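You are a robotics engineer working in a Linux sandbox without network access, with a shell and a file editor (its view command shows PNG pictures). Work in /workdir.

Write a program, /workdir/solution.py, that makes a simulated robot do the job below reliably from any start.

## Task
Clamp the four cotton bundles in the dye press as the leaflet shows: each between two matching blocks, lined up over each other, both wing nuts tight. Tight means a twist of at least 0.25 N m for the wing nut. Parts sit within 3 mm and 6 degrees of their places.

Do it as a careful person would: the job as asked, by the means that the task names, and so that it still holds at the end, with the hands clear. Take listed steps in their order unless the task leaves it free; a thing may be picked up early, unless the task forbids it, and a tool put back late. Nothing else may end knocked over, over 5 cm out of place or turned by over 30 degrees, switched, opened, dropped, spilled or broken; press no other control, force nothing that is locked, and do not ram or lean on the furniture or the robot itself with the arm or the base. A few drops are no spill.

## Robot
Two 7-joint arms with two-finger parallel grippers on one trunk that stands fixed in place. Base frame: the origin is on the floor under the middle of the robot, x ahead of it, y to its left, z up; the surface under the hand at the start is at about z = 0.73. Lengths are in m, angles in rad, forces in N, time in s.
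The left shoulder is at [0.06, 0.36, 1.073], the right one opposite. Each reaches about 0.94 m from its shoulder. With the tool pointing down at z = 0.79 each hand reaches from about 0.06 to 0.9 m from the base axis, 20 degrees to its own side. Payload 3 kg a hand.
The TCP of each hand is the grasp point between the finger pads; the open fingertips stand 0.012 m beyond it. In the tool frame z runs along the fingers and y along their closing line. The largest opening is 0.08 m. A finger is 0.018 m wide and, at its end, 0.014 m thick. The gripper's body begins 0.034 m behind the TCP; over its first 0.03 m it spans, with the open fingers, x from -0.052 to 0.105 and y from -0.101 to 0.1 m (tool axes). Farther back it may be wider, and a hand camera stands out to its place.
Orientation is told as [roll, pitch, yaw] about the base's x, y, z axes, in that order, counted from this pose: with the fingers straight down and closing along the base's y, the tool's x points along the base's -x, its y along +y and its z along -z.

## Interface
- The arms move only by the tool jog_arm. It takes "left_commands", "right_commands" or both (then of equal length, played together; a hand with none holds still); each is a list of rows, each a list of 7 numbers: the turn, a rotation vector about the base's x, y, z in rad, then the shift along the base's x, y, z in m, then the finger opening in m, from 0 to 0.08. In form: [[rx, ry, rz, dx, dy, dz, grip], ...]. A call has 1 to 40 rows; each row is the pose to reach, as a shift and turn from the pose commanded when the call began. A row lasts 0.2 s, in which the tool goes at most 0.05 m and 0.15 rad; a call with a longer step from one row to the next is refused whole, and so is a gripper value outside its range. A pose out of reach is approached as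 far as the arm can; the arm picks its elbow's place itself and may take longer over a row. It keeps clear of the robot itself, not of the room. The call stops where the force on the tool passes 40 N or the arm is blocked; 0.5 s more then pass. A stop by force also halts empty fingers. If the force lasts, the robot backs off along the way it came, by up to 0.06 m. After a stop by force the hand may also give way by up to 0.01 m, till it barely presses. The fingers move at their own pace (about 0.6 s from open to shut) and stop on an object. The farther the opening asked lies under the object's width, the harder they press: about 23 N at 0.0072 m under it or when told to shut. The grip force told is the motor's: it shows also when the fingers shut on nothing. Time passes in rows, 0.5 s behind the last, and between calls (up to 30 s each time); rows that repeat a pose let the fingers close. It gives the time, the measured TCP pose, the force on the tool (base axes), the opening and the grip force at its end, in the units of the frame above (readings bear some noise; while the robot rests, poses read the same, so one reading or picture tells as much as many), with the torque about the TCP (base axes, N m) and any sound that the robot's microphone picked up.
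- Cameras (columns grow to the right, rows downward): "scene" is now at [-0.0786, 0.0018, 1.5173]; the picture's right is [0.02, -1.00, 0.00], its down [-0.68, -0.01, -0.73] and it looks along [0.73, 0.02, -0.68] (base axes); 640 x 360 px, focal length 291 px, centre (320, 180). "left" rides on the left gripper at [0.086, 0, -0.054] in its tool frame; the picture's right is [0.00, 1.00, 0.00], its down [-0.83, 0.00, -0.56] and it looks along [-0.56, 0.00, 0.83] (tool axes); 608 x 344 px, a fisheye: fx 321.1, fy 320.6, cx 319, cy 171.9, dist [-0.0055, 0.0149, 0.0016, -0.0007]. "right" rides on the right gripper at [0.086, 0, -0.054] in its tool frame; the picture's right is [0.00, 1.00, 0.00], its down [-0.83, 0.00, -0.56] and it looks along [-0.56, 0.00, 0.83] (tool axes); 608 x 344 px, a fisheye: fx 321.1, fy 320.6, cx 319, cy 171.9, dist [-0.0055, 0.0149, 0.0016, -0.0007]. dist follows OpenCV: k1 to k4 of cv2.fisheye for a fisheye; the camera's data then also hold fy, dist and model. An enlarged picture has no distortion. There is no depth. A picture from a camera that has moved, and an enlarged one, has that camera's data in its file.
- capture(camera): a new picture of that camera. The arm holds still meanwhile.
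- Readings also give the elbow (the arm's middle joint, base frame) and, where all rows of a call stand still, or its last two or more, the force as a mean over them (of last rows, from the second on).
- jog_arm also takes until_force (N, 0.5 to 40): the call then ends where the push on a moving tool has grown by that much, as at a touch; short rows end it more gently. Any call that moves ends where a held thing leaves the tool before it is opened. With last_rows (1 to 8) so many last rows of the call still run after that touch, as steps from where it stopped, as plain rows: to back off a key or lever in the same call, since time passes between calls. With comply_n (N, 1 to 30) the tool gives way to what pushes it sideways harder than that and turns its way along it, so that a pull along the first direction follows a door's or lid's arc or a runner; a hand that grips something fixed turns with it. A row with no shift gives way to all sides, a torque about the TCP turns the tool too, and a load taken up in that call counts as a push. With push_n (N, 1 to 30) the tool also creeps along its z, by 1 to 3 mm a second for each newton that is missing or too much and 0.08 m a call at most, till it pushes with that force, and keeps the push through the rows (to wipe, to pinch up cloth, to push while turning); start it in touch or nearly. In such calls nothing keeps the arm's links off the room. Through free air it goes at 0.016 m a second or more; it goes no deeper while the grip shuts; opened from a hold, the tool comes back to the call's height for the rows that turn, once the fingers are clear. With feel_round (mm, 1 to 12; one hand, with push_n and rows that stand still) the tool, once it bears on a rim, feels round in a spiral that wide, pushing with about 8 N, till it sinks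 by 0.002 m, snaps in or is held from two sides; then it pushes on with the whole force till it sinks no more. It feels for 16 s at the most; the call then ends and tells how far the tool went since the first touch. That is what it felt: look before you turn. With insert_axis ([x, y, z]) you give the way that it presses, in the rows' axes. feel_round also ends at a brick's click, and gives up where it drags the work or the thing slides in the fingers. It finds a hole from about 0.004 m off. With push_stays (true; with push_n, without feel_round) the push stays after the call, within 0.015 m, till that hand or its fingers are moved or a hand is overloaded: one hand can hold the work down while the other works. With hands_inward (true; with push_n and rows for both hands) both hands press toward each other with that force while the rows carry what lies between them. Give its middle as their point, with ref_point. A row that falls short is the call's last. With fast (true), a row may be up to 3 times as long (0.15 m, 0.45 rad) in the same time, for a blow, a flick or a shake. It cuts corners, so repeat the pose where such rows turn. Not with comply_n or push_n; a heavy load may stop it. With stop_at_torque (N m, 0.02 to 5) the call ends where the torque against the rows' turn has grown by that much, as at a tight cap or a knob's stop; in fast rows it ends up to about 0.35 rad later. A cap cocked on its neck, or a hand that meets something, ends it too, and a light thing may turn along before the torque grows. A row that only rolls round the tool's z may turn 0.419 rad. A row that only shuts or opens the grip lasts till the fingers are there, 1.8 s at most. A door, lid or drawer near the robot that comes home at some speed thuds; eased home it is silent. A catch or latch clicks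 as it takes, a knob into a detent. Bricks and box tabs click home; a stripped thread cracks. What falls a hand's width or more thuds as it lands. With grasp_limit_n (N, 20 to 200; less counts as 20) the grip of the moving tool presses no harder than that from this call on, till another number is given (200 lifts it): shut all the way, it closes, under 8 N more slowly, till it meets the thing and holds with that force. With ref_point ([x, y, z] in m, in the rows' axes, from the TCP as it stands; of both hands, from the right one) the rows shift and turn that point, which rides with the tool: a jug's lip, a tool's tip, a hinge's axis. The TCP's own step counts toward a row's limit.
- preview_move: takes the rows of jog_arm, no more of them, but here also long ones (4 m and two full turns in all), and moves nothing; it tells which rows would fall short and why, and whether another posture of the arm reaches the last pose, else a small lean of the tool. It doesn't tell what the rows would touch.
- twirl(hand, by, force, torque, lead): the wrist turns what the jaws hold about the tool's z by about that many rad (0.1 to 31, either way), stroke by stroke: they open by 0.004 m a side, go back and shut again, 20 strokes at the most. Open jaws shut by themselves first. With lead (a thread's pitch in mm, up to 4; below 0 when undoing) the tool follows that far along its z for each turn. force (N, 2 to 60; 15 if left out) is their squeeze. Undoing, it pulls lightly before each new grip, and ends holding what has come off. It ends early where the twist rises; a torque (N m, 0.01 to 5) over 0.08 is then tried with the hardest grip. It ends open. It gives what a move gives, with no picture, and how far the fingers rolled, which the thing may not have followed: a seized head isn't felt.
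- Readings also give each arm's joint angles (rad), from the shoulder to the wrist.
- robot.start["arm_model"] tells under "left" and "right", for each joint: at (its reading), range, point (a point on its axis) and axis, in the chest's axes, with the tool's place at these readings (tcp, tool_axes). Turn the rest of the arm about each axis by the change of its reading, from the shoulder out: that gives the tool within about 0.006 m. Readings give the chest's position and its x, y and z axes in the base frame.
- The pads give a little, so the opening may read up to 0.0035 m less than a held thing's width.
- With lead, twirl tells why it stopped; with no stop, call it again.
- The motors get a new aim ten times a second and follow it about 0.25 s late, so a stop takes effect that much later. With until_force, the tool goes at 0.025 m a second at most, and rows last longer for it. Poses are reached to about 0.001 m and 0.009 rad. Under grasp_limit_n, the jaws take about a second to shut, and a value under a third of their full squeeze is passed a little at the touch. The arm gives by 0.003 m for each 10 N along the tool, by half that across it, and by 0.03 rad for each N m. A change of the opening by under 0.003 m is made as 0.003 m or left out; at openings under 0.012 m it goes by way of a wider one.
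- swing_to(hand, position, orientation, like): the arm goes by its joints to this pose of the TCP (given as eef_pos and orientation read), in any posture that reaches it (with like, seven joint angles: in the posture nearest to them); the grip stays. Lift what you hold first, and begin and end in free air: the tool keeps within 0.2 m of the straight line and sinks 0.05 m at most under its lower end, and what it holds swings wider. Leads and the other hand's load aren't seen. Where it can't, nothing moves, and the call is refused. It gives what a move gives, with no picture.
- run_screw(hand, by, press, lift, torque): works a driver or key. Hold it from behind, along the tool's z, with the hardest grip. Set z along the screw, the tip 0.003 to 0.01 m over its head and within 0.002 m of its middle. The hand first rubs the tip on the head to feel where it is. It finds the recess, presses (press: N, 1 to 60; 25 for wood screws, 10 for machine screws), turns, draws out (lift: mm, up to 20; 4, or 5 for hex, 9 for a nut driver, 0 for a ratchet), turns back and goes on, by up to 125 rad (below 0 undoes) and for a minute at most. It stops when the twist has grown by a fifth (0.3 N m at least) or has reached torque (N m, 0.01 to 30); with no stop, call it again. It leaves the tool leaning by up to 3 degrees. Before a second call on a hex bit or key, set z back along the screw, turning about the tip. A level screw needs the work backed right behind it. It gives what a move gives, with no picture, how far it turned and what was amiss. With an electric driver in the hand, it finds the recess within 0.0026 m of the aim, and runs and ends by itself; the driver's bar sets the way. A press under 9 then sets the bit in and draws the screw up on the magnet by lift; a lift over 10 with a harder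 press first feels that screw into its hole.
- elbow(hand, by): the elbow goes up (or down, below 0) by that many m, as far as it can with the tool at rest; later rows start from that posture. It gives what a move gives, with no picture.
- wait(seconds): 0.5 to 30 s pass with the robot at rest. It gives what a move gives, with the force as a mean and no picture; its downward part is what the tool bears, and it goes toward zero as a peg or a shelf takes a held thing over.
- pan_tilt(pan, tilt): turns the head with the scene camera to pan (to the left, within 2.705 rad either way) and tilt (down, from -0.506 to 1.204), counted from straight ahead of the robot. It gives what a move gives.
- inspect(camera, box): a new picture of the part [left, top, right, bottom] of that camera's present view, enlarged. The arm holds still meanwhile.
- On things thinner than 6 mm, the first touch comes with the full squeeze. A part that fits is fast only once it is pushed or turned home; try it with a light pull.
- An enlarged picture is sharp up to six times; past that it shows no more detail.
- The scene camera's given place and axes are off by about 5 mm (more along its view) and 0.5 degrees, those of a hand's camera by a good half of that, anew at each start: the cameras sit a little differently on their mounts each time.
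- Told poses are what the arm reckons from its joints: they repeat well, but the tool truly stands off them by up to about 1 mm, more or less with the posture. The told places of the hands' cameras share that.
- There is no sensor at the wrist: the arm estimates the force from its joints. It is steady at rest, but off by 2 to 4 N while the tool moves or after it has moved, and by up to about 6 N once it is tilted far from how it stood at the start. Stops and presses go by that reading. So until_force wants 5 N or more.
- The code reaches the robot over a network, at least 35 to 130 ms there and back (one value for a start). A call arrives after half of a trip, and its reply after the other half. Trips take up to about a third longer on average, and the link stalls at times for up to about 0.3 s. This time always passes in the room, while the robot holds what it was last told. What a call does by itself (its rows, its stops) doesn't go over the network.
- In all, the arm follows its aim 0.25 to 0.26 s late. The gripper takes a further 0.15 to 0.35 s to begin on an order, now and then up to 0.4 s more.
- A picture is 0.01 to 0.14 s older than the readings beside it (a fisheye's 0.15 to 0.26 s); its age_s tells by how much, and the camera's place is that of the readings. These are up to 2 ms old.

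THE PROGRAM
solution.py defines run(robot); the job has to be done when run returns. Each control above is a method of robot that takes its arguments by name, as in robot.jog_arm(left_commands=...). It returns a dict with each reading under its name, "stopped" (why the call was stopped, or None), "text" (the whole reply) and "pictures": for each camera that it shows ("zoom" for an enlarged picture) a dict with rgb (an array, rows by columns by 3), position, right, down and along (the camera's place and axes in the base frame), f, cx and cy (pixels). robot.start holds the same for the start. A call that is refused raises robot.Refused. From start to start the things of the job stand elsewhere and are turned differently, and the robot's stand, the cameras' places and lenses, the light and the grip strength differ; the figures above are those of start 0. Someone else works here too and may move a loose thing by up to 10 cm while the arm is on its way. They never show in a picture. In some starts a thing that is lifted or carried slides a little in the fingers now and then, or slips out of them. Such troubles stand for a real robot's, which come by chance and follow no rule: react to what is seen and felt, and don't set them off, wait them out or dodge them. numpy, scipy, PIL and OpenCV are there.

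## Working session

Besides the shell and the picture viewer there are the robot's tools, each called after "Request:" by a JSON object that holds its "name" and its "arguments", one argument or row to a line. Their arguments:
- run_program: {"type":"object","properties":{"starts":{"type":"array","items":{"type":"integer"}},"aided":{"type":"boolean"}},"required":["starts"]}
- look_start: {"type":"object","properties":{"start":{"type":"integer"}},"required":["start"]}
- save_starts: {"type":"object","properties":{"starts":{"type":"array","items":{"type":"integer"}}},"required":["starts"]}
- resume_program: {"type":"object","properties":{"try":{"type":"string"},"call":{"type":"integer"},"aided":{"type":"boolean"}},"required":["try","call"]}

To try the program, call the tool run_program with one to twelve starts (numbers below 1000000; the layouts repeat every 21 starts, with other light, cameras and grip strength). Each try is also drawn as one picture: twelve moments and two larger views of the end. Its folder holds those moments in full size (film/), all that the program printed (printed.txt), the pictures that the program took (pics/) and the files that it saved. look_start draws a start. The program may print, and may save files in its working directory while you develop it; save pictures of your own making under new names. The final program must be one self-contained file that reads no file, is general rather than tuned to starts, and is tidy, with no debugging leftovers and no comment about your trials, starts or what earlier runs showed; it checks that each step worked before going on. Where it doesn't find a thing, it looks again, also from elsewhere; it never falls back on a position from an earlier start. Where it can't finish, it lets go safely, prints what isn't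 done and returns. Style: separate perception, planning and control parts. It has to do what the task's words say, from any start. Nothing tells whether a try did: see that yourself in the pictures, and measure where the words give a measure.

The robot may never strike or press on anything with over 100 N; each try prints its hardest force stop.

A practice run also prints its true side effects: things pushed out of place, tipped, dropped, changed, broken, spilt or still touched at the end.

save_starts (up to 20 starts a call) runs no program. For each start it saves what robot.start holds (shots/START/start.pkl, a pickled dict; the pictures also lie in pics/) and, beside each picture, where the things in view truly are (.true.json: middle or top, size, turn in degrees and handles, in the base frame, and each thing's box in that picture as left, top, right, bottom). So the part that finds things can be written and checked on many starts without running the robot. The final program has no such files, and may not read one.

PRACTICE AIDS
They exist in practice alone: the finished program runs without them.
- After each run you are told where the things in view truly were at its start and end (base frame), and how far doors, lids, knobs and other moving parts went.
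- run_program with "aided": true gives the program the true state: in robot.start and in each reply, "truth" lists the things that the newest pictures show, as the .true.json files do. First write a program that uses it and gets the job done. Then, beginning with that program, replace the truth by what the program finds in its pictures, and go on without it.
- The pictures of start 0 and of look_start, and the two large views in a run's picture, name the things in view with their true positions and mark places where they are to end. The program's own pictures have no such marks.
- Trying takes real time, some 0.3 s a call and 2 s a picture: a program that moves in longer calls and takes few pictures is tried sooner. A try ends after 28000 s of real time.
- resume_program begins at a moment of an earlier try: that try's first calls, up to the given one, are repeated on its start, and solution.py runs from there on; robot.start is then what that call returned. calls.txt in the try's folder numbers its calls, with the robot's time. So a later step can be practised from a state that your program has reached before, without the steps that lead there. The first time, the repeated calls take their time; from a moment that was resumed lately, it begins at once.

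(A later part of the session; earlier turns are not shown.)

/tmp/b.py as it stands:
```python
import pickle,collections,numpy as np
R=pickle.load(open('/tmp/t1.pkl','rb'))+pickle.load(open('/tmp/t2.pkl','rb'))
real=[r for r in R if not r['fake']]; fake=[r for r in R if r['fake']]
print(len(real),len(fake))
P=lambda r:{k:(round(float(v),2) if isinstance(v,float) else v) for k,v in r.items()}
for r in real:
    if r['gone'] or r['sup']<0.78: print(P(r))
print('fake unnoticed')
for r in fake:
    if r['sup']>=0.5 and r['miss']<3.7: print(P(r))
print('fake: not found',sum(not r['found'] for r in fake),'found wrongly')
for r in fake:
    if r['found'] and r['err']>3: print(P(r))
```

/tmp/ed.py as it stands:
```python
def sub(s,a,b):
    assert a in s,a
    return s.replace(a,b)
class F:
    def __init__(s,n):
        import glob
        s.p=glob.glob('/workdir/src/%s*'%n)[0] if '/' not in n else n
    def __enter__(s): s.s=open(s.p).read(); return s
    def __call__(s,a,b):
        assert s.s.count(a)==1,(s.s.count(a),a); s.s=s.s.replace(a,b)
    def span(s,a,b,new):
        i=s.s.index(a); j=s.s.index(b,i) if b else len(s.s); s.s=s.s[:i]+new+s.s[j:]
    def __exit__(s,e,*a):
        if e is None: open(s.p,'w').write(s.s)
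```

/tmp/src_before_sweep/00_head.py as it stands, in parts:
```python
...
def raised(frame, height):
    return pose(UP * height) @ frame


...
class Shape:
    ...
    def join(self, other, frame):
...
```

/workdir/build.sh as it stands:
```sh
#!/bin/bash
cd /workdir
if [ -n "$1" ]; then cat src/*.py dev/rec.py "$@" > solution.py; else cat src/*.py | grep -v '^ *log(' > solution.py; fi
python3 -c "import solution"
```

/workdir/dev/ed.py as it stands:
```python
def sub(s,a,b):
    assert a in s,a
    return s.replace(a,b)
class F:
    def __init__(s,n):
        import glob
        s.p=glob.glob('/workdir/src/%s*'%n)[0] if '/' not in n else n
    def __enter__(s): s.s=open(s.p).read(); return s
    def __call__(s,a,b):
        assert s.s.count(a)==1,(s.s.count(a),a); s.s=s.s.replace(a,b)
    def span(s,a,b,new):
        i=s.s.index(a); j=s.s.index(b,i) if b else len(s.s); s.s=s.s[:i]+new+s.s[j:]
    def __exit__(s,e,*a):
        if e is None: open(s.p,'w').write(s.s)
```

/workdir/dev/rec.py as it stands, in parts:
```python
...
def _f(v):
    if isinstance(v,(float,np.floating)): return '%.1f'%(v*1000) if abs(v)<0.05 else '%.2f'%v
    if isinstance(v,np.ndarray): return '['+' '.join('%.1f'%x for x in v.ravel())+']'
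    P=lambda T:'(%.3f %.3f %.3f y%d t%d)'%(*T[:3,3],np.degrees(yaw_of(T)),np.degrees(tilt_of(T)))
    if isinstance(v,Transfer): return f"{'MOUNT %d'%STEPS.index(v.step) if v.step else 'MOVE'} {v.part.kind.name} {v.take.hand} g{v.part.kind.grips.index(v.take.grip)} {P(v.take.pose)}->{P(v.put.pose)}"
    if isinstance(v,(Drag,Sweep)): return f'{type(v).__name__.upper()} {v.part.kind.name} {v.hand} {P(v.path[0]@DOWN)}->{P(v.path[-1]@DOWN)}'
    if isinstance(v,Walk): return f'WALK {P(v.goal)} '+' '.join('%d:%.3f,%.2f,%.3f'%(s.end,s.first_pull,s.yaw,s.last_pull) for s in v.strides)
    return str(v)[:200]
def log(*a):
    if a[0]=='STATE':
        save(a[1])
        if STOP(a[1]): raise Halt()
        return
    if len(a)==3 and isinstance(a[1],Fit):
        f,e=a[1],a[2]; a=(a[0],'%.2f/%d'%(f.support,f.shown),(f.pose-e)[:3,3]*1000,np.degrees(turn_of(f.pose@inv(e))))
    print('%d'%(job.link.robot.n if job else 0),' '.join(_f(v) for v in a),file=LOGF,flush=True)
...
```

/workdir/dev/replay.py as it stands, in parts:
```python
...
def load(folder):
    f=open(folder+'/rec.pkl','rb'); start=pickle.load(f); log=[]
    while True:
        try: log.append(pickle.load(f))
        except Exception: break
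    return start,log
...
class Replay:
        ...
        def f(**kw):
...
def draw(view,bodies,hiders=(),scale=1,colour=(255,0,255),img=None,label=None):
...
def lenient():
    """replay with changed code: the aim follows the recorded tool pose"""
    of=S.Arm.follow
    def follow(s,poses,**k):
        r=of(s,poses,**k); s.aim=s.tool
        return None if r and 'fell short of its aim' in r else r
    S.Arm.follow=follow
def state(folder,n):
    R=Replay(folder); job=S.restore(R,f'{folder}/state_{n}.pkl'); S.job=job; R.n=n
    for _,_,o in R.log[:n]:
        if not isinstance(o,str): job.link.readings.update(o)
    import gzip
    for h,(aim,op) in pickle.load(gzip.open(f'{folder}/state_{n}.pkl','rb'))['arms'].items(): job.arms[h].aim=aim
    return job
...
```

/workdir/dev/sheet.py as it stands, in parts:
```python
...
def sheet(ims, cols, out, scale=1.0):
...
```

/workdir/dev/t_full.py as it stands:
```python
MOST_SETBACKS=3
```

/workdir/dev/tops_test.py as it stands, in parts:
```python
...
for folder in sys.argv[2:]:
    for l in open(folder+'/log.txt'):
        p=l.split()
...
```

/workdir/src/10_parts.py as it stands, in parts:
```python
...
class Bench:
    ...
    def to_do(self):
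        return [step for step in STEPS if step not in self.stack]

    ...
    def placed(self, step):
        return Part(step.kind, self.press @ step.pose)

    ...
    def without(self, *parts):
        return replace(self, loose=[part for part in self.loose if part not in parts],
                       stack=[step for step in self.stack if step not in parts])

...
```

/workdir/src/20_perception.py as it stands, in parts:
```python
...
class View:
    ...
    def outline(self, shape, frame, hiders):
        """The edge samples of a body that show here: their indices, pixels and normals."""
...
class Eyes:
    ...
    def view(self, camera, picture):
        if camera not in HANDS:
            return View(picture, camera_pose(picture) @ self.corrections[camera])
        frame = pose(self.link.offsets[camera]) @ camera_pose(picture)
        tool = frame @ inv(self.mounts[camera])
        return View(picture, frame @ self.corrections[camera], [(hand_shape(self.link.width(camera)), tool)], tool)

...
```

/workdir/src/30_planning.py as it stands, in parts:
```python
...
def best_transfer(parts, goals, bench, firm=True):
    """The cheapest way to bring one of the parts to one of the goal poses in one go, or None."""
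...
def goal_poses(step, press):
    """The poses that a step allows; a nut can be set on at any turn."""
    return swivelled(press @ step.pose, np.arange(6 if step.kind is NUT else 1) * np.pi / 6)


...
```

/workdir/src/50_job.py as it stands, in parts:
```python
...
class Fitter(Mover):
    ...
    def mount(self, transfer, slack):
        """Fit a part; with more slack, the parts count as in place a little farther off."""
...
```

View /tmp/s.png

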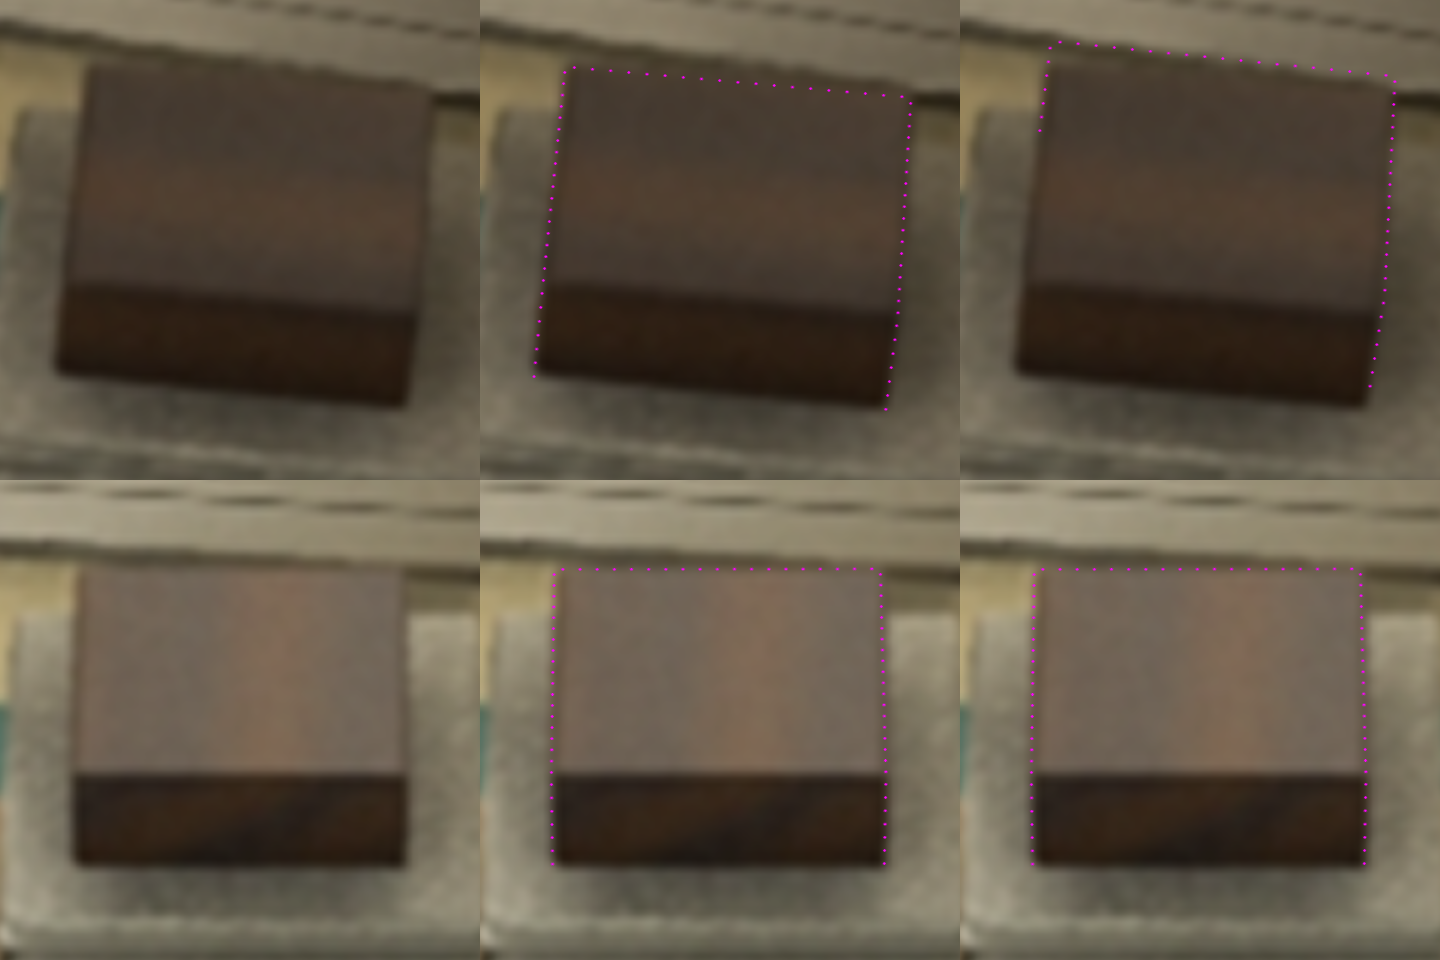

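```bash
cd /workdir && cat > /tmp/a.py <<'EOF'
import sys; sys.path.insert(0,'dev')
from replay import *
from dataclasses import replace
lenient(); S.log=lambda *a:None
ims=[]
def spy_tops(view,bench,slack,others=()):
    if view.tool is not None: return
    for st in bench.tops:
        part=bench.placed(st); hid=[bench.without(st).press_body,*others]
        print(st.kind.name,[len(view.outline(*part.body,h)[0]) for h in ([],hid[:1],hid[1:2],hid[2:])],end=' ')
    print()
    ims.append(draw(view,[others[1]]))
S.check_tops=spy_tops
for folder in ('runs/072_start127','runs/069_start106','runs/072_start131'):
  for m in (6,13):
    n=[l.split()[0] for l in open(folder+'/log.txt') if 'MOUNT %d '%m in l][-1]
    job=state(folder,int(n)); b=job.bench; step=b.to_do[0]
    t=S.best_transfer([q for q in b.loose if q.kind is step.kind],S.goal_poses(step,b.press),b)
    try: job.mount(replace(t,step=step),0)
    except (End,Exception) as e: print(repr(e))
sheet(ims,3,'/tmp/s.png',1)
EOF
python3 /tmp/a.py; grep -n -A8 "^def clearing_height" src/30_planning.py
```

```text
triangle block [83, 55, 83, 83] hexagon block [86, 50, 86, 86] 
round block [62, 38, 62, 62] square block [90, 71, 90, 90] 
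triangle block [83, 55, 83, 83] hexagon block [86, 50, 86, 86] 
round block [62, 38, 62, 62] square block [90, 71, 90, 90] 
triangle block [83, 55, 83, 83] hexagon block [86, 50, 86, 86] 
round block [62, 38, 62, 62] square block [90, 52, 90, 86] 
152:def clearing_height(part, press):
153-    """How far a part is lifted before it is carried; one that sits on the rods has to leave them."""
154-    rods = apply(inv(part.pose) @ press, [[x, 0, part.pose[2, 3] - MAT_Z] for x in (-ROD_X, ROD_X)])
155-    if part.kind in ON_RODS and part.kind.shape.gap(rods) < 0.003:
156-        return max(0.02, MAT_Z + ROD_TOP + 0.018 - part.pose[2, 3])
157-    return HOVER
158-
159-
160-def viewing_height(kind):
```

View /tmp/s.png

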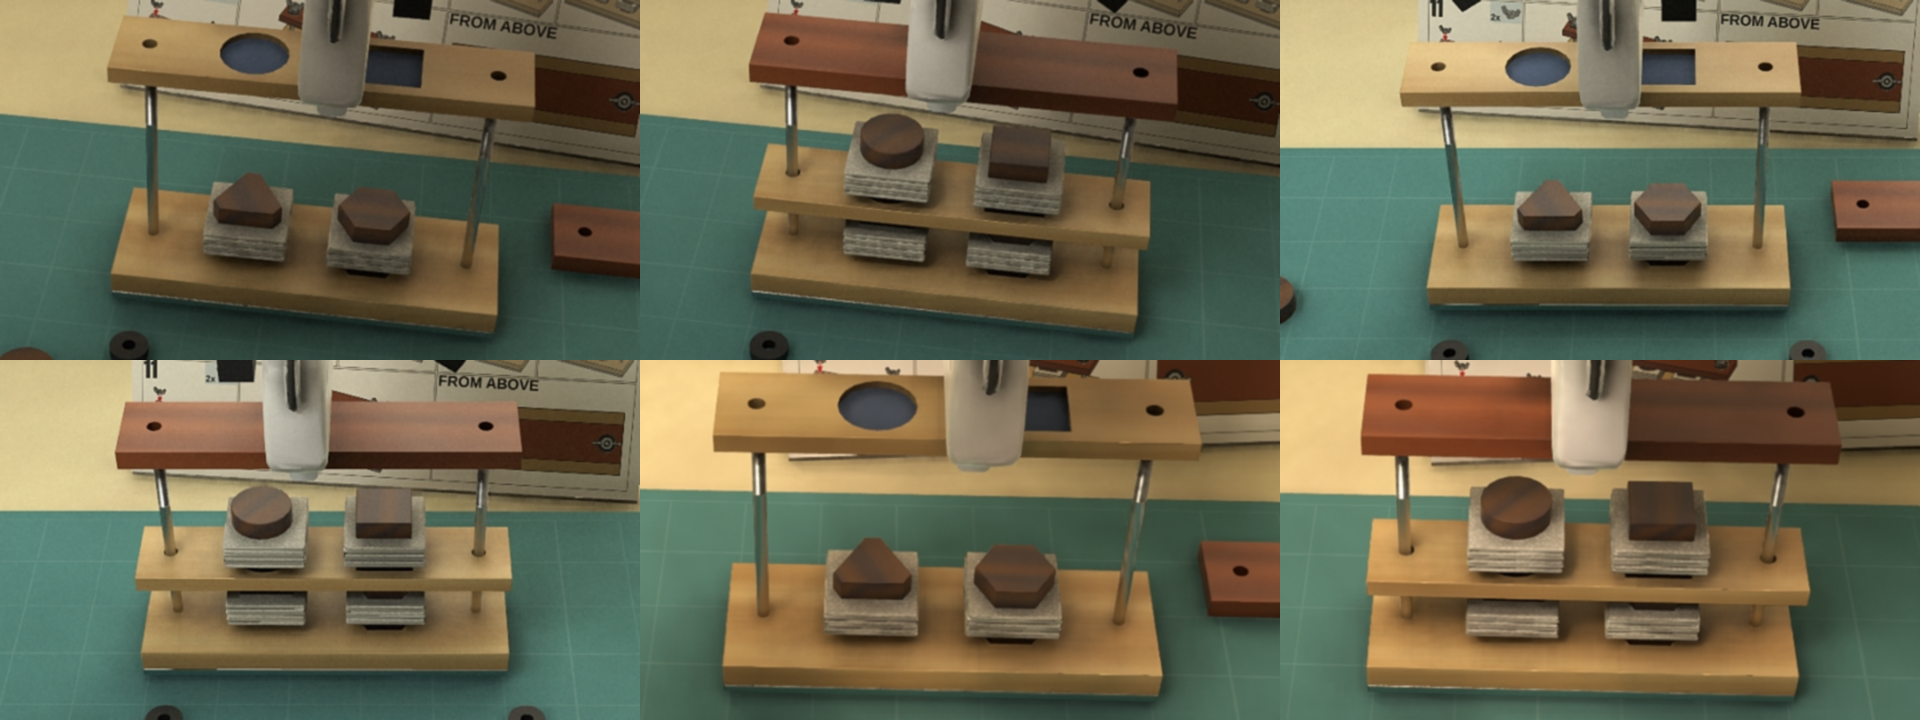

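```bash
cd /workdir && cp /tmp/t1.pkl /tmp/t1a.pkl; cp /tmp/t2.pkl /tmp/t2a.pkl; PYTHONPATH=dev python3 - <<'EOF'
from ed import F
with F('20') as f:
    f('''        part, hiders = bench.placed(step), [bench.without(step).press_body, *bench.stray_bodies, *others]
''','''        part, (rest, press) = bench.placed(step), bench.without(step).press_body
        hiders = [(rest, raised(press, -0.002)), *bench.stray_bodies, *others]  # lowered, not to hide the part's foot
''')
EOF
sed -i 's/hid=\[bench.without(st).press_body,\*others\]/hid=[(bench.without(st).press_body[0],S.raised(bench.press,-0.002)),*others]/' dev/tops_test.py
./build.sh dev/t_full.py
export OMP_NUM_THREADS=1
timeout 560 python3 dev/tops_test.py /tmp/t1.pkl $(head -11 /tmp/list) > /tmp/t1.txt 2>&1 & timeout 560 python3 dev/tops_test.py /tmp/t2.pkl $(tail -n +12 /tmp/list) > /tmp/t2.txt 2>&1; wait
python3 /tmp/b.py | sed -n '1,/found wrongly/p' | cut -c1-170; python3 /tmp/b.py | sed -n '/found wrongly/,$p' | wc -l
python3 - <<'EOF'
import pickle,numpy as np
for tag in ('a',''):
    R=pickle.load(open(f'/tmp/t1{tag}.pkl','rb'))+pickle.load(open(f'/tmp/t2{tag}.pkl','rb'))
    print(tag or 'new')
    for sc in (False,True):
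        print(' | '.join('%d: %.1f %.1f s%.2f'%(t,*np.percentile([r['miss'] for r in g],[50,95]),np.percentile([r['sup'] for r in g],2)) for t in range(16) for g in [[r for r in R if not r['fake'] and r['top']==t and r['scene']==sc and r['miss']<3]] if g))
EOF
```

```text
1123 511
{'run': '069_start106', 'n': 362, 'mount': 10, 'scene': False, 'top': 9, 'fake': 0, 'sup': 1.0, 'miss': 2.24, 'gone': True, 'held': False}
{'run': '070_start107', 'n': 316, 'mount': 6, 'scene': False, 'top': 4, 'fake': 0, 'sup': 1.0, 'miss': 3.14, 'gone': True, 'held': False}
{'run': '070_start107', 'n': 329, 'mount': 6, 'scene': True, 'top': 4, 'fake': 0, 'sup': 1.0, 'miss': 3.9, 'gone': True, 'held': True}
{'run': '072_start136', 'n': 207, 'mount': 3, 'scene': False, 'top': 2, 'fake': 0, 'sup': 0.99, 'miss': 5.26, 'gone': True, 'held': True}
{'run': '072_start136', 'n': 307, 'mount': 5, 'scene': False, 'top': 4, 'fake': 0, 'sup': 1.0, 'miss': 15.23, 'gone': True, 'held': True}
{'run': '072_start136', 'n': 313, 'mount': 5, 'scene': False, 'top': 4, 'fake': 0, 'sup': 1.0, 'miss': 15.33, 'gone': True, 'held': False}
{'run': '072_start136', 'n': 329, 'mount': 6, 'scene': False, 'top': 4, 'fake': 0, 'sup': 0.99, 'miss': 15.13, 'gone': True, 'held': False}
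{'run': '072_start136', 'n': 344, 'mount': 6, 'scene': True, 'top': 4, 'fake': 0, 'sup': 1.0, 'miss': 15.94, 'gone': True, 'held': True}
fake unnoticed
{'run': '070_start107', 'n': 481, 'mount': 11, 'scene': False, 'top': 10, 'fake': 19.96, 'sup': 0.82, 'miss': 2.06, 'err': 21.79, 'found': True}
{'run': '070_start112', 'n': 436, 'mount': 12, 'scene': False, 'top': 10, 'fake': 7.93, 'sup': 0.87, 'miss': 1.83, 'err': 6.98, 'found': True}
fake: not found 9 found wrongly
24
a
0: 0.6 1.0 s0.87 | 1: 0.5 0.9 s0.96 | 2: 0.7 1.6 s0.97 | 3: 0.7 1.8 s0.98 | 4: 0.6 1.1 s0.97 | 5: 0.6 1.0 s1.00 | 6: 0.6 1.2 s0.85 | 7: 1.0 1.9 s0.92 | 8: 0.9 1.6 s0.94 | 9: 0.8 1.7 s0.82 | 10: 0.6 1.4 s0.93 | 11: 0.7 1.2 s0.95 | 12: 0.6 1.0 s1.00 | 13: 0.7 1.3 s0.88 | 14: 0.6 1.1 s0.87 | 15: 0.8 1.2 s0.86
4: 1.0 1.7 s0.99 | 5: 0.9 1.5 s1.00 | 11: 1.1 2.0 s0.92 | 12: 1.2 2.0 s0.83
new
0: 0.6 1.0 s0.87 | 1: 0.5 0.9 s0.95 | 2: 0.7 1.6 s0.97 | 3: 0.7 1.8 s0.98 | 4: 0.5 1.2 s0.92 | 5: 0.6 0.9 s1.00 | 6: 0.6 1.2 s0.85 | 7: 1.0 1.9 s0.90 | 8: 0.9 1.6 s0.93 | 9: 0.8 1.7 s0.82 | 10: 0.6 1.4 s0.93 | 11: 0.7 1.2 s0.95 | 12: 0.5 1.1 s0.85 | 13: 0.7 1.3 s0.88 | 14: 0.6 1.1 s0.90 | 15: 0.8 1.3 s0.89
4: 1.1 1.8 s1.00 | 5: 1.0 1.7 s1.00 | 11: 1.4 2.3 s0.96 | 12: 1.4 2.1 s0.84
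```

```bash
cd /workdir && awk '/MOUNT 4 /,/MOUNT 7 /' runs/070_start107/log.txt | grep -E "ACTION|top|TROUBLE|stop" | cut -c1-150; python3 - <<'EOF'
import pickle,json,glob
f=glob.glob('shots/0/**/*.true.json',recursive=True)[0]; d=json.load(open(f)); print(str(d)[:700])
EOF
grep -n -B2 -A28 "^STEPS" src/10_parts.py
```

```text
223 ACTION MOUNT 4 triangle block left g1 (0.824 0.196 0.739 y-120 t0)->(0.735 0.040 0.793 y-92 t0)
237 top 1.00/109 [0.4 -0.0 0.0] [-0.1 -0.1 0.0]
237 top 1.00/74 [0.1 -0.5 0.1] [0.0 0.2 -0.4]
243 top 1.00/60 [0.3 -0.2 0.1] [0.3 -0.5 -0.7]
243 ACTION MOUNT 5 hexagon block left g0 (0.823 0.430 0.739 y-64 t0)->(0.732 -0.045 0.793 y-92 t0)
255 top 0.98/102 [0.3 -0.4 0.1] [0.2 -0.4 -0.2]
255 top 1.00/52 [0.4 0.5 0.1] [-0.3 -0.3 0.0]
261 top 1.00/62 [0.3 0.4 0.1] [-0.4 -0.0 0.0]
261 ACTION MOVE square block left g0 (0.823 0.352 0.739 y44 t0)->(0.770 0.564 0.730 y29 t0)
279 ACTION MOVE round block left g0 (0.824 0.274 0.739 y-165 t0)->(0.698 0.368 0.739 y-165 t0)
298 ACTION DRAG middle board left (0.923 0.209 0.765 y-168 t44)->(0.806 0.245 0.764 y-152 t25)
313 ACTION MOUNT 6 middle board left g0 (0.837 0.349 0.739 y-109 t0)->(0.734 -0.003 0.807 y-92 t0)
329 top 1.00/55 [3.7 -0.7 0.0] [-0.0 0.0 -0.9]
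329 top 1.00/50 [0.7 -0.4 0.0] [-0.1 0.0 -0.7]
329 TROUBLE what the middle board is to lie on has been moved 
338 top 0.96/114 [-1.5 0.1 0.0] [-0.3 -0.5 -0.1]
338 top 1.00/50 [0.4 -0.3 0.0] [-0.0 0.2 -0.4]
342 ACTION MOUNT 4 triangle block left g1 (0.739 0.039 0.793 y-92 t0)->(0.735 0.039 0.793 y-92 t0)
354 top 1.00/108 [-1.6 0.0 0.1] [-0.0 -0.1 0.2]
354 top 1.00/62 [0.4 -0.4 0.1] [0.1 0.1 -0.1]
360 top 1.00/60 [0.0 -0.9 0.1] [0.3 -0.5 0.3]
360 ACTION MOUNT 6 middle board left g0 (0.838 0.349 0.739 y-109 t0)->(0.734 -0.003 0.807 y-92 t0)
377 top 1.00/50 [0.7 -0.4 0.0] [-0.1 0.0 -0.7]
377 top 1.00/55 [0.6 -0.8 0.0] [0.1 0.0 0.6]
386 top 1.00/247 [-0.4 0.4 -0.0] [-0.1 -0.1 0.2]
386 ACTION MOUNT 7 round block left g1 (0.734 0.196 0.739 y-75 t0)->(0.735 0.040 0.814 y-62 t0)
{'time_s': 0.0, 'things': [{'name': 'press base', 'centre': [0.794, 0.054, 0.817], 'size': [0.26, 0.09, 0.157], 'yaw': 177.0, 'tilt': 0, 'foot_top_z': [0.739, 0.896], 'box': [296, 124, 324, 196]}, {'name': 'middle board', 'centre': [0.841, 0.314, 0.745], 'size': [0.26, 0.056, 0.012], 'yaw': -91.0, 'tilt': 0, 'foot_top_z': [0.739, 0.751], 'box': [218, 159, 281, 170]}, {'name': 'clamp bar', 'centre': [0.829, -0.286, 0.746], 'size': [0.26, 0.056, 0.014], 'yaw': -91.0, 'tilt': 0, 'foot_top_z': [0.739, 0.753], 'box': [363, 160, 430, 173]}, {'name': 'triangle block', 'centre': [0.654, 0.267, 0.746], 'size': [0.046, 0.04, 0.014], 'yaw': -91.0, 'tilt': 0, 'foot_top_z': [0.739, 0.753], 'box': [244, 1
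227-
228-
229:STEPS = leaflet()
230-
231-
232-def past_mat(mat, points):
233-    """How far points lie beyond the edge of the mat; below 0 on it."""
234-    return box_gap(apply(inv(mat), points)[..., :2], MAT_SIZE / 2)
235-
236-
237-@cache
238-def press_shape(steps):
239-    return joined([(BASE.shape, EYE)] + [step.body for step in steps])
240-
241-
242-@dataclass
243-class Bench:
244-    """What is known of the things on the table."""
245-    mat: np.ndarray = None
246-    press: np.ndarray = None
247-    stack: list = field(default_factory=list)  # the steps that are done
248-    loose: list = field(default_factory=list)
249-    clamping: list = field(default_factory=list)  # the nuts that have been turned till they resisted
250-    snags: list = field(default_factory=list)  # tool poses that an arm failed to get to
251-
252-    @property
253-    def to_do(self):
254-        return [step for step in STEPS if step not in self.stack]
255-
256-    @property
257-    def missing(self):
```

```bash
cd /workdir; sed -n '/^def leaflet/,/^STEPS/p' src/10_parts.py; cat > dev/judge.py <<'EOF'
"""judge aided dev runs from the recorded truth; lists moves of stacked parts too"""
import sys,glob,pickle,numpy as np
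def recs(folder):
    f=open(folder+'/rec.pkl','rb'); yield 0,pickle.load(f); n=0
    while True:
        try: r=pickle.load(f)
        except Exception: return
        n+=1
        if not isinstance(r[2],str): yield n,r[2]
def things(t): return t['things'] if isinstance(t,dict) else t
def centre(t):
    c=np.array(t['centre'],float); a=np.radians(t.get('yaw') or 0)
    return c-0.0039*np.array([-np.sin(a),np.cos(a),0])*(t['name']=='triangle block')
PL={'triangle block':([(-.042,.767),(-.042,.8)],120),'hexagon block':([(.042,.767),(.042,.8)],60),'round block':([(-.042,.8215),(-.042,.8545)],0),
    'square block':([(.042,.8215),(.042,.8545)],90),'cotton bundle':([(x,z) for x in (-.042,.042) for z in (.784,.838)],90),'middle board':([(0,.813)],360),'clamp bar':([(0,.868)],180),
    'thick washer':([(-.108,.879),(.108,.879)],0)}
def errors(T,press):
    a=np.radians(press['yaw']); R=np.array([[np.cos(a),np.sin(a)],[-np.sin(a),np.cos(a)]]); out={}
    for t in T:
        if t['name'] not in PL or 'centre' not in t: continue
        ps,sym=PL[t['name']]; c=centre(t); l=np.r_[R@(c-press['centre'])[:2],c[2]]
        k=min(ps,key=lambda p:np.linalg.norm(l-(p[0],0,p[1]))); e=(l-(k[0],0,k[1]))*1000
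        d=(((t.get('yaw') or 0)-press['yaw']+sym/2)%sym-sym/2) if sym else 0
        key=(t['name'],k)
        if key not in out or np.linalg.norm(e)<np.linalg.norm(out[key][0]): out[key]=(e,d)
    return out
for folder in sorted(sum((glob.glob(a) for a in sys.argv[1:]),[])):
    press=None; last={}; moves=[]
    for n,r in recs(folder):
        if not r.get('truth'): continue
        T=things(r['truth']); press=next((t for t in T if t['name']=='press base'),None)
        if not press: continue
        E=errors(T,press)
        for k,(e,d) in E.items():
            if k in last and np.linalg.norm(last[k][0])<2.5 and np.linalg.norm((e-last[k][0])[:2])>2.1 and abs(e[2])<3: moves.append(f'{n} {k[0]} {k[1]} {np.round(e-last[k][0])}')
        last.update(E)
    w=max(last,key=lambda k:np.linalg.norm(last[k][0]))
    print(folder,len(last),'worst %.1f mm'%np.linalg.norm(last[w][0]),w,'turn %.0f'%max(abs(d) for e,d in last.values()),*moves,sep=' | ')
EOF
./build.sh dev/t_full.py
```

```text
def leaflet():
    """The parts in the leaflet's order, each with its place in the frame of the press base."""
    steps, z = [], BASE_TOP
    for blocks, cover in (((TRIANGLE, HEXAGON), BOARD), ((ROUND, SQUARE), BAR)):
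        z -= POCKET_DEPTH
        for pair in (blocks, (BUNDLE, BUNDLE), blocks):
            steps += [Part(kind, pose((x, 0, z))) for kind, x in zip(pair, (-POCKET_X, POCKET_X))]
            z += pair[0].height
        steps.append(Part(cover, pose((0, 0, z))))
        z += cover.height
    for kind in (WASHER, NUT):
        steps += [Part(kind, pose((x, 0, z))) for x in (-ROD_X, ROD_X)]
        z += kind.height
    return steps


STEPS = leaflet()
```

Request:
{"name": "run_program", "arguments": {
  "starts": [128,129,132,134,135,137,139,157],
  "aided": true
}}

```text
start 128: the program ran to its end; ended at 866 s after 531 calls; force stops 0; side effects: none; picture: runs/073_start128/film.png
truly, at the start (base frame, m): press base middle [0.864, 0.025, 0.817], turned -90.0 degrees; middle board middle [0.923, 0.325, 0.745], turned -90.0 degrees; clamp bar middle [0.924, -0.275, 0.746], turned -90.0 degrees; triangle block middle [0.737, 0.273, 0.746], turned -90.0 degrees; triangle block middle [0.827, 0.194, 0.746], turned -120.0 degrees; cotton bundle middle [0.729, -0.216, 0.748], turned -96.0 degrees; hexagon block middle [0.823, 0.43, 0.746], turned -65.0 degrees; hexagon block middle [0.733, 0.351, 0.746], turned -95.0 degrees; cotton bundle middle [0.73, -0.316, 0.748], turned -92.0 degrees; round block middle [0.823, 0.274, 0.746], turned -40.0 degrees; round block middle [0.733, 0.195, 0.746], turned -70.0 degrees; cotton bundle middle [0.824, -0.215, 0.748], turned -88.0 degrees; square block middle [0.733, 0.429, 0.746], turned -15.0 degrees; square block middle [0.823, 0.352, 0.746], turned -45.0 degrees; cotton bundle middle [0.825, -0.315, 0.748], turned -84.0 degrees; thick washer middle [0.677, 0.165, 0.743], turned 100.0 degrees
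truly, at the end (base frame, m): press base middle [0.709, -0.031, 0.817], turned -94.0 degrees; middle board middle [0.71, -0.03, 0.813], turned -94.0 degrees; clamp bar middle [0.924, -0.275, 0.746], turned -90.0 degrees; triangle block middle [0.716, 0.01, 0.767], turned -94.0 degrees; triangle block middle [0.716, 0.011, 0.8], turned -94.0 degrees; cotton bundle middle [0.712, 0.01, 0.784], turned -94.0 degrees; hexagon block middle [0.707, -0.072, 0.8], turned -94.0 degrees; hexagon block middle [0.706, -0.072, 0.767], turned -93.0 degrees; cotton bundle middle [0.706, -0.071, 0.784], turned -94.0 degrees; round block middle [0.711, 0.011, 0.855], turned -43.0 degrees; round block middle [0.713, 0.012, 0.822], turned -75.0 degrees; cotton bundle middle [0.706, -0.074, 0.838], turned -94.0 degrees; square block middle [0.707, -0.072, 0.822], turned -4.0 degrees; square block middle [0.706, -0.073, 0.855], turned -4.0 degrees; cotton bundle middle [0.712, 0.011, 0.838], turned -94.0 degrees; thick washer middle [0.677, 0.165, 0.743], turned 100.0 degrees
Looking again: the cotton bundle has slipped in the fingers
Looking again: stopped in row 4 (right hand): the held thing left the tool; the commanded pose is now the measured one
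Looking again: no way to get the clamp bar to its place
Looking again: no way to get the clamp bar to its place
Looking again: no way to get the clamp bar to its place
UNDONE ['fitting a clamp bar'] 13
cpu 105

start 129: the program ran to its end; ended at 1268 s after 831 calls; force stops 0; side effects: none; picture: runs/073_start129/film.png
truly, at the start (base frame, m): press base middle [0.777, -0.035, 0.817], turned -90.0 degrees; middle board middle [0.837, 0.265, 0.745], turned -90.0 degrees; clamp bar middle [0.836, -0.335, 0.746], turned -90.0 degrees; triangle block middle [0.651, 0.214, 0.746], turned -90.0 degrees; triangle block middle [0.74, 0.134, 0.746], turned -120.0 degrees; cotton bundle middle [0.641, -0.275, 0.748], turned -96.0 degrees; hexagon block middle [0.737, 0.37, 0.746], turned -65.0 degrees; hexagon block middle [0.647, 0.292, 0.746], turned -95.0 degrees; cotton bundle middle [0.641, -0.375, 0.748], turned -92.0 degrees; round block middle [0.737, 0.214, 0.746], turned -40.0 degrees; round block middle [0.647, 0.136, 0.746], turned -70.0 degrees; cotton bundle middle [0.736, -0.275, 0.748], turned -88.0 degrees; square block middle [0.647, 0.37, 0.746], turned -15.0 degrees; square block middle [0.737, 0.292, 0.746], turned -45.0 degrees; cotton bundle middle [0.736, -0.375, 0.748], turned -84.0 degrees; thick washer middle [0.687, -0.13, 0.743], turned 24.0 degrees
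truly, at the end (base frame, m): press base middle [0.713, -0.028, 0.817], turned -90.0 degrees; middle board middle [0.713, -0.028, 0.813], turned -90.0 degrees; clamp bar middle [0.713, -0.029, 0.868], turned -90.0 degrees; triangle block middle [0.716, 0.013, 0.767], turned -90.0 degrees; triangle block middle [0.718, 0.014, 0.8], turned -89.0 degrees; cotton bundle middle [0.713, -0.07, 0.784], turned -90.0 degrees; hexagon block middle [0.715, -0.07, 0.8], turned -89.0 degrees; hexagon block middle [0.714, -0.07, 0.767], turned -90.0 degrees; cotton bundle middle [0.712, 0.015, 0.838], turned -90.0 degrees; round block middle [0.713, 0.015, 0.822], turned -39.0 degrees; round block middle [0.714, 0.014, 0.855], turned -100.0 degrees; cotton bundle middle [0.711, 0.014, 0.784], turned -90.0 degrees; square block middle [0.714, -0.069, 0.822], turned 0.0 degrees; square block middle [0.713, -0.069, 0.854], turned -90.0 degrees; cotton bundle middle [0.713, -0.071, 0.838], turned -90.0 degrees; thick washer middle [0.712, 0.08, 0.879], turned 24.0 degrees
Looking again: what the hexagon block is to lie on has been moved
Looking again: the hexagon block isn't where it was expected
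Looking again: what the cotton bundle is to lie on has been moved
UNDONE [] 18
cpu 64

start 132: the program ran to its end; ended at 1399 s after 841 calls; force stops 0; side effects: none; picture: runs/073_start132/film.png
truly, at the start (base frame, m): press base middle [0.872, -0.006, 0.817], turned -90.0 degrees; middle board middle [0.934, 0.294, 0.745], turned -90.0 degrees; clamp bar middle [0.93, -0.306, 0.746], turned -90.0 degrees; triangle block middle [0.747, 0.244, 0.746], turned -90.0 degrees; triangle block middle [0.836, 0.164, 0.746], turned -120.0 degrees; cotton bundle middle [0.735, -0.245, 0.748], turned -96.0 degrees; hexagon block middle [0.834, 0.4, 0.746], turned -65.0 degrees; hexagon block middle [0.744, 0.322, 0.746], turned -95.0 degrees; cotton bundle middle [0.734, -0.345, 0.748], turned -92.0 degrees; round block middle [0.833, 0.244, 0.746], turned -40.0 degrees; round block middle [0.743, 0.166, 0.746], turned -70.0 degrees; cotton bundle middle [0.83, -0.245, 0.748], turned -88.0 degrees; square block middle [0.744, 0.4, 0.746], turned -15.0 degrees; square block middle [0.834, 0.322, 0.746], turned -45.0 degrees; cotton bundle middle [0.829, -0.345, 0.748], turned -84.0 degrees; thick washer middle [0.781, -0.061, 0.743], turned -144.0 degrees
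truly, at the end (base frame, m): press base middle [0.717, -0.032, 0.817], turned -94.0 degrees; middle board middle [0.718, -0.031, 0.813], turned -94.0 degrees; clamp bar middle [0.718, -0.031, 0.868], turned -94.0 degrees; triangle block middle [0.725, 0.01, 0.767], turned -94.0 degrees; triangle block middle [0.719, 0.013, 0.8], turned 26.0 degrees; cotton bundle middle [0.72, 0.01, 0.784], turned -94.0 degrees; hexagon block middle [0.715, -0.074, 0.8], turned -93.0 degrees; hexagon block middle [0.714, -0.073, 0.767], turned -94.0 degrees; cotton bundle middle [0.714, -0.074, 0.784], turned -94.0 degrees; round block middle [0.721, 0.01, 0.822], turned -44.0 degrees; round block middle [0.72, 0.011, 0.854], turned -58.0 degrees; cotton bundle middle [0.716, -0.074, 0.838], turned -93.0 degrees; square block middle [0.716, -0.073, 0.821], turned -3.0 degrees; square block middle [0.715, -0.073, 0.854], turned -93.0 degrees; cotton bundle middle [0.721, 0.01, 0.838], turned -93.0 degrees; thick washer middle [0.71, -0.139, 0.879], turned -151.0 degrees
UNDONE [] 18
cpu 85

start 134: the program ran to its end; ended at 1032 s after 637 calls; force stops 0; side effects: none; picture: runs/073_start134/film.png
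truly, at the start (base frame, m): press base middle [0.717, -0.037, 0.817], turned -89.0 degrees; middle board middle [0.774, 0.264, 0.745], turned -89.0 degrees; clamp bar middle [0.78, -0.336, 0.746], turned -89.0 degrees; triangle block middle [0.588, 0.211, 0.746], turned -89.0 degrees; triangle block middle [0.679, 0.132, 0.746], turned -119.0 degrees; cotton bundle middle [0.585, -0.278, 0.748], turned -95.0 degrees; hexagon block middle [0.673, 0.368, 0.746], turned -64.0 degrees; hexagon block middle [0.584, 0.289, 0.746], turned -94.0 degrees; cotton bundle middle [0.586, -0.378, 0.748], turned -91.0 degrees; round block middle [0.675, 0.212, 0.746], turned -39.0 degrees; round block middle [0.585, 0.133, 0.746], turned -69.0 degrees; cotton bundle middle [0.68, -0.277, 0.748], turned -87.0 degrees; square block middle [0.583, 0.367, 0.746], turned -14.0 degrees; square block middle [0.674, 0.29, 0.746], turned -44.0 degrees; cotton bundle middle [0.681, -0.377, 0.748], turned -83.0 degrees; thick washer middle [0.538, -0.18, 0.743], turned -136.0 degrees
truly, at the end (base frame, m): press base middle [0.717, -0.036, 0.817], turned -90.0 degrees; middle board middle [0.716, -0.036, 0.813], turned -90.0 degrees; clamp bar middle [0.718, -0.035, 0.868], turned -90.0 degrees; triangle block middle [0.721, 0.005, 0.767], turned -90.0 degrees; triangle block middle [0.715, 0.01, 0.8], turned 31.0 degrees; cotton bundle middle [0.718, -0.079, 0.784], turned -89.0 degrees; hexagon block middle [0.719, -0.078, 0.8], turned -89.0 degrees; hexagon block middle [0.718, -0.078, 0.767], turned -90.0 degrees; cotton bundle middle [0.717, -0.08, 0.838], turned -90.0 degrees; round block middle [0.717, 0.006, 0.855], turned -36.0 degrees; round block middle [0.716, 0.006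, 0.822], turned -69.0 degrees; cotton bundle middle [0.718, 0.005, 0.784], turned -89.0 degrees; square block middle [0.718, -0.079, 0.822], turned 0.0 degrees; square block middle [0.718, -0.078, 0.854], turned -90.0 degrees; cotton bundle middle [0.717, 0.006, 0.838], turned -90.0 degrees; thick washer middle [0.718, -0.144, 0.879], turned -143.0 degrees
UNDONE [] 18
cpu 45

start 135: the program ran to its end; ended at 631 s after 444 calls; force stops 0; side effects: none; picture: runs/073_start135/film.png
truly, at the start (base frame, m): press base middle [0.79, 0.024, 0.817], turned 174.0 degrees; middle board middle [0.827, 0.294, 0.745], turned -89.0 degrees; clamp bar middle [0.838, -0.306, 0.746], turned -89.0 degrees; triangle block middle [0.642, 0.24, 0.746], turned -89.0 degrees; triangle block middle [0.733, 0.161, 0.746], turned -119.0 degrees; cotton bundle middle [0.642, -0.249, 0.748], turned -95.0 degrees; hexagon block middle [0.726, 0.397, 0.746], turned -64.0 degrees; hexagon block middle [0.637, 0.318, 0.746], turned -94.0 degrees; cotton bundle middle [0.644, -0.349, 0.748], turned -91.0 degrees; round block middle [0.728, 0.241, 0.746], turned -39.0 degrees; round block middle [0.64, 0.162, 0.746], turned -69.0 degrees; cotton bundle middle [0.737, -0.248, 0.748], turned -87.0 degrees; square block middle [0.636, 0.396, 0.746], turned -14.0 degrees; square block middle [0.727, 0.319, 0.746], turned -44.0 degrees; cotton bundle middle [0.739, -0.348, 0.748], turned -83.0 degrees; thick washer middle [0.69, -0.085, 0.743], turned -38.0 degrees
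truly, at the end (base frame, m): press base middle [0.721, -0.029, 0.817], turned -85.0 degrees; middle board middle [0.827, 0.294, 0.745], turned -89.0 degrees; clamp bar middle [0.838, -0.306, 0.746], turned -89.0 degrees; triangle block middle [0.642, 0.24, 0.746], turned -89.0 degrees; triangle block middle [0.732, 0.163, 0.746], turned -120.0 degrees; cotton bundle middle [0.642, -0.25, 0.748], turned -95.0 degrees; hexagon block middle [0.725, 0.397, 0.746], turned -64.0 degrees; hexagon block middle [0.637, 0.317, 0.746], turned -94.0 degrees; cotton bundle middle [0.643, -0.35, 0.748], turned -91.0 degrees; round block middle [0.728, 0.241, 0.746], turned -39.0 degrees; round block middle [0.64, 0.161, 0.746], turned -69.0 degrees; cotton bundle middle [0.737, -0.248, 0.748], turned -87.0 degrees; square block middle [0.635, 0.395, 0.746], turned -14.0 degrees; square block middle [0.727, 0.319, 0.746], turned -44.0 degrees; cotton bundle middle [0.738, -0.348, 0.748], turned -83.0 degrees; thick washer middle [0.613, 0.099, 0.743], turned -37.0 degrees
Looking again: the triangle block doesn't go into its place
Looking again: the triangle block doesn't go into its place
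Looking again: the triangle block doesn't go into its place
Looking again: the triangle block doesn't go into its place
UNDONE ['fitting a triangle block'] 0
cpu 50

start 137: the program ran to its end; ended at 1025 s after 647 calls; force stops 0; side effects: none; picture: runs/073_start137/film.png
truly, at the start (base frame, m): press base middle [0.731, 0.015, 0.817], turned -90.0 degrees; middle board middle [0.791, 0.315, 0.745], turned -90.0 degrees; clamp bar middle [0.791, -0.285, 0.746], turned -90.0 degrees; triangle block middle [0.605, 0.265, 0.746], turned -90.0 degrees; triangle block middle [0.695, 0.185, 0.746], turned -120.0 degrees; cotton bundle middle [0.596, -0.224, 0.748], turned -96.0 degrees; hexagon block middle [0.692, 0.42, 0.746], turned -65.0 degrees; hexagon block middle [0.601, 0.343, 0.746], turned -95.0 degrees; cotton bundle middle [0.596, -0.324, 0.748], turned -92.0 degrees; round block middle [0.691, 0.264, 0.746], turned -40.0 degrees; round block middle [0.601, 0.187, 0.746], turned -70.0 degrees; cotton bundle middle [0.691, -0.225, 0.748], turned -88.0 degrees; square block middle [0.602, 0.421, 0.746], turned -15.0 degrees; square block middle [0.691, 0.342, 0.746], turned -45.0 degrees; cotton bundle middle [0.691, -0.325, 0.748], turned -84.0 degrees; thick washer middle [0.517, 0.029, 0.743], turned -152.0 degrees
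truly, at the end (base frame, m): press base middle [0.73, 0.015, 0.817], turned -90.0 degrees; middle board middle [0.731, 0.015, 0.813], turned -90.0 degrees; clamp bar middle [0.73, 0.014, 0.868], turned -90.0 degrees; triangle block middle [0.735, 0.056, 0.767], turned -90.0 degrees; triangle block middle [0.729, 0.059, 0.8], turned 30.0 degrees; cotton bundle middle [0.73, -0.026, 0.784], turned -90.0 degrees; hexagon block middle [0.731, -0.026, 0.8], turned -90.0 degrees; hexagon block middle [0.73, -0.027, 0.767], turned -90.0 degrees; cotton bundle middle [0.731, -0.027, 0.838], turned -90.0 degrees; round block middle [0.731, 0.057, 0.855], turned -40.0 degrees; round block middle [0.731, 0.056, 0.822], turned -70.0 degrees; cotton bundle middle [0.731, 0.057, 0.784], turned -90.0 degrees; square block middle [0.731, -0.027, 0.822], turned -1.0 degrees; square block middle [0.731, -0.027, 0.854], turned -90.0 degrees; cotton bundle middle [0.731, 0.056, 0.838], turned -90.0 degrees; thick washer middle [0.731, 0.122, 0.88], turned -152.0 degrees
UNDONE [] 18
cpu 40

start 139: the program ran to its end; ended at 1339 s after 823 calls; force stops 0; side effects: none; picture: runs/073_start139/film.png
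truly, at the start (base frame, m): press base middle [0.828, -0.014, 0.817], turned -89.0 degrees; middle board middle [0.883, 0.287, 0.745], turned -89.0 degrees; clamp bar middle [0.893, -0.313, 0.746], turned -89.0 degrees; triangle block middle [0.698, 0.232, 0.746], turned -89.0 degrees; triangle block middle [0.788, 0.154, 0.746], turned -119.0 degrees; cotton bundle middle [0.697, -0.257, 0.748], turned -95.0 degrees; hexagon block middle [0.781, 0.39, 0.746], turned -64.0 degrees; hexagon block middle [0.692, 0.31, 0.746], turned -94.0 degrees; cotton bundle middle [0.698, -0.357, 0.748], turned -91.0 degrees; round block middle [0.784, 0.234, 0.746], turned -39.0 degrees; round block middle [0.695, 0.154, 0.746], turned -69.0 degrees; cotton bundle middle [0.792, -0.255, 0.748], turned -87.0 degrees; square block middle [0.691, 0.388, 0.746], turned -14.0 degrees; square block middle [0.782, 0.312, 0.746], turned -44.0 degrees; cotton bundle middle [0.793, -0.355, 0.748], turned -83.0 degrees; thick washer middle [0.71, 0.039, 0.743], turned -32.0 degrees
truly, at the end (base frame, m): press base middle [0.704, -0.044, 0.817], turned -91.0 degrees; middle board middle [0.704, -0.044, 0.813], turned -91.0 degrees; clamp bar middle [0.705, -0.045, 0.868], turned -91.0 degrees; triangle block middle [0.708, -0.002, 0.767], turned -92.0 degrees; triangle block middle [0.708, -0.002, 0.8], turned -91.0 degrees; cotton bundle middle [0.705, -0.002, 0.784], turned -91.0 degrees; hexagon block middle [0.703, -0.086, 0.8], turned -91.0 degrees; hexagon block middle [0.703, -0.086, 0.767], turned -92.0 degrees; cotton bundle middle [0.704, -0.002, 0.838], turned -91.0 degrees; round block middle [0.704, -0.003, 0.855], turned -40.0 degrees; round block middle [0.706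, -0.002, 0.822], turned -55.0 degrees; cotton bundle middle [0.704, -0.086, 0.784], turned -91.0 degrees; square block middle [0.704, -0.086, 0.854], turned -1.0 degrees; square block middle [0.704, -0.086, 0.822], turned 0.0 degrees; cotton bundle middle [0.704, -0.087, 0.838], turned -91.0 degrees; thick washer middle [0.706, 0.063, 0.88], turned -38.0 degrees
Looking again: the washer isn't where it was expected
Looking again: the wing nut isn't where it was expected
Looking again: the wing nut isn't where it was expected
Looking again: the wing nut isn't where it was expected
UNDONE [] 18
cpu 84

start 157: the program ran to its end; ended at 1179 s after 711 calls; force stops 0; side effects: none; picture: runs/073_start157/film.png
truly, at the start (base frame, m): press base middle [0.791, -0.106, 0.817], turned 84.0 degrees; middle board middle [0.844, 0.217, 0.745], turned -90.0 degrees; clamp bar middle [0.922, -0.439, 0.746], turned 87.0 degrees; triangle block middle [0.658, 0.166, 0.746], turned -90.0 degrees; triangle block middle [0.748, 0.086, 0.746], turned -120.0 degrees; cotton bundle middle [0.65, -0.323, 0.748], turned -96.0 degrees; hexagon block middle [0.744, 0.322, 0.746], turned -65.0 degrees; hexagon block middle [0.654, 0.244, 0.746], turned -95.0 degrees; cotton bundle middle [0.651, -0.423, 0.748], turned -92.0 degrees; round block middle [0.744, 0.166, 0.746], turned -40.0 degrees; round block middle [0.655, 0.088, 0.746], turned -70.0 degrees; cotton bundle middle [0.745, -0.323, 0.748], turned -88.0 degrees; square block middle [0.654, 0.322, 0.746], turned -15.0 degrees; square block middle [0.744, 0.244, 0.746], turned -45.0 degrees; cotton bundle middle [0.746, -0.423, 0.748], turned -84.0 degrees; thick washer middle [0.589, 0.038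, 0.743], turned 81.0 degrees
truly, at the end (base frame, m): press base middle [0.745, -0.029, 0.817], turned 91.0 degrees; middle board middle [0.745, -0.029, 0.813], turned 91.0 degrees; clamp bar middle [0.745, -0.03, 0.868], turned 91.0 degrees; triangle block middle [0.748, -0.075, 0.8], turned -149.0 degrees; triangle block middle [0.749, -0.074, 0.767], turned -149.0 degrees; cotton bundle middle [0.744, 0.013, 0.784], turned -89.0 degrees; hexagon block middle [0.745, 0.011, 0.8], turned -28.0 degrees; hexagon block middle [0.744, 0.012, 0.767], turned -88.0 degrees; cotton bundle middle [0.745, 0.014, 0.838], turned -89.0 degrees; round block middle [0.746, -0.071, 0.855], turned -39.0 degrees; round block middle [0.747, -0.071, 0.822], turned -24.0 degrees; cotton bundle middle [0.746, -0.071, 0.784], turned -89.0 degrees; square block middle [0.745, 0.012, 0.822], turned 1.0 degrees; square block middle [0.745, 0.013, 0.855], turned 1.0 degrees; cotton bundle middle [0.746, -0.072, 0.838], turned -89.0 degrees; thick washer middle [0.742, 0.078, 0.879], turned 82.0 degrees
UNDONE [] 18
cpu 51
```

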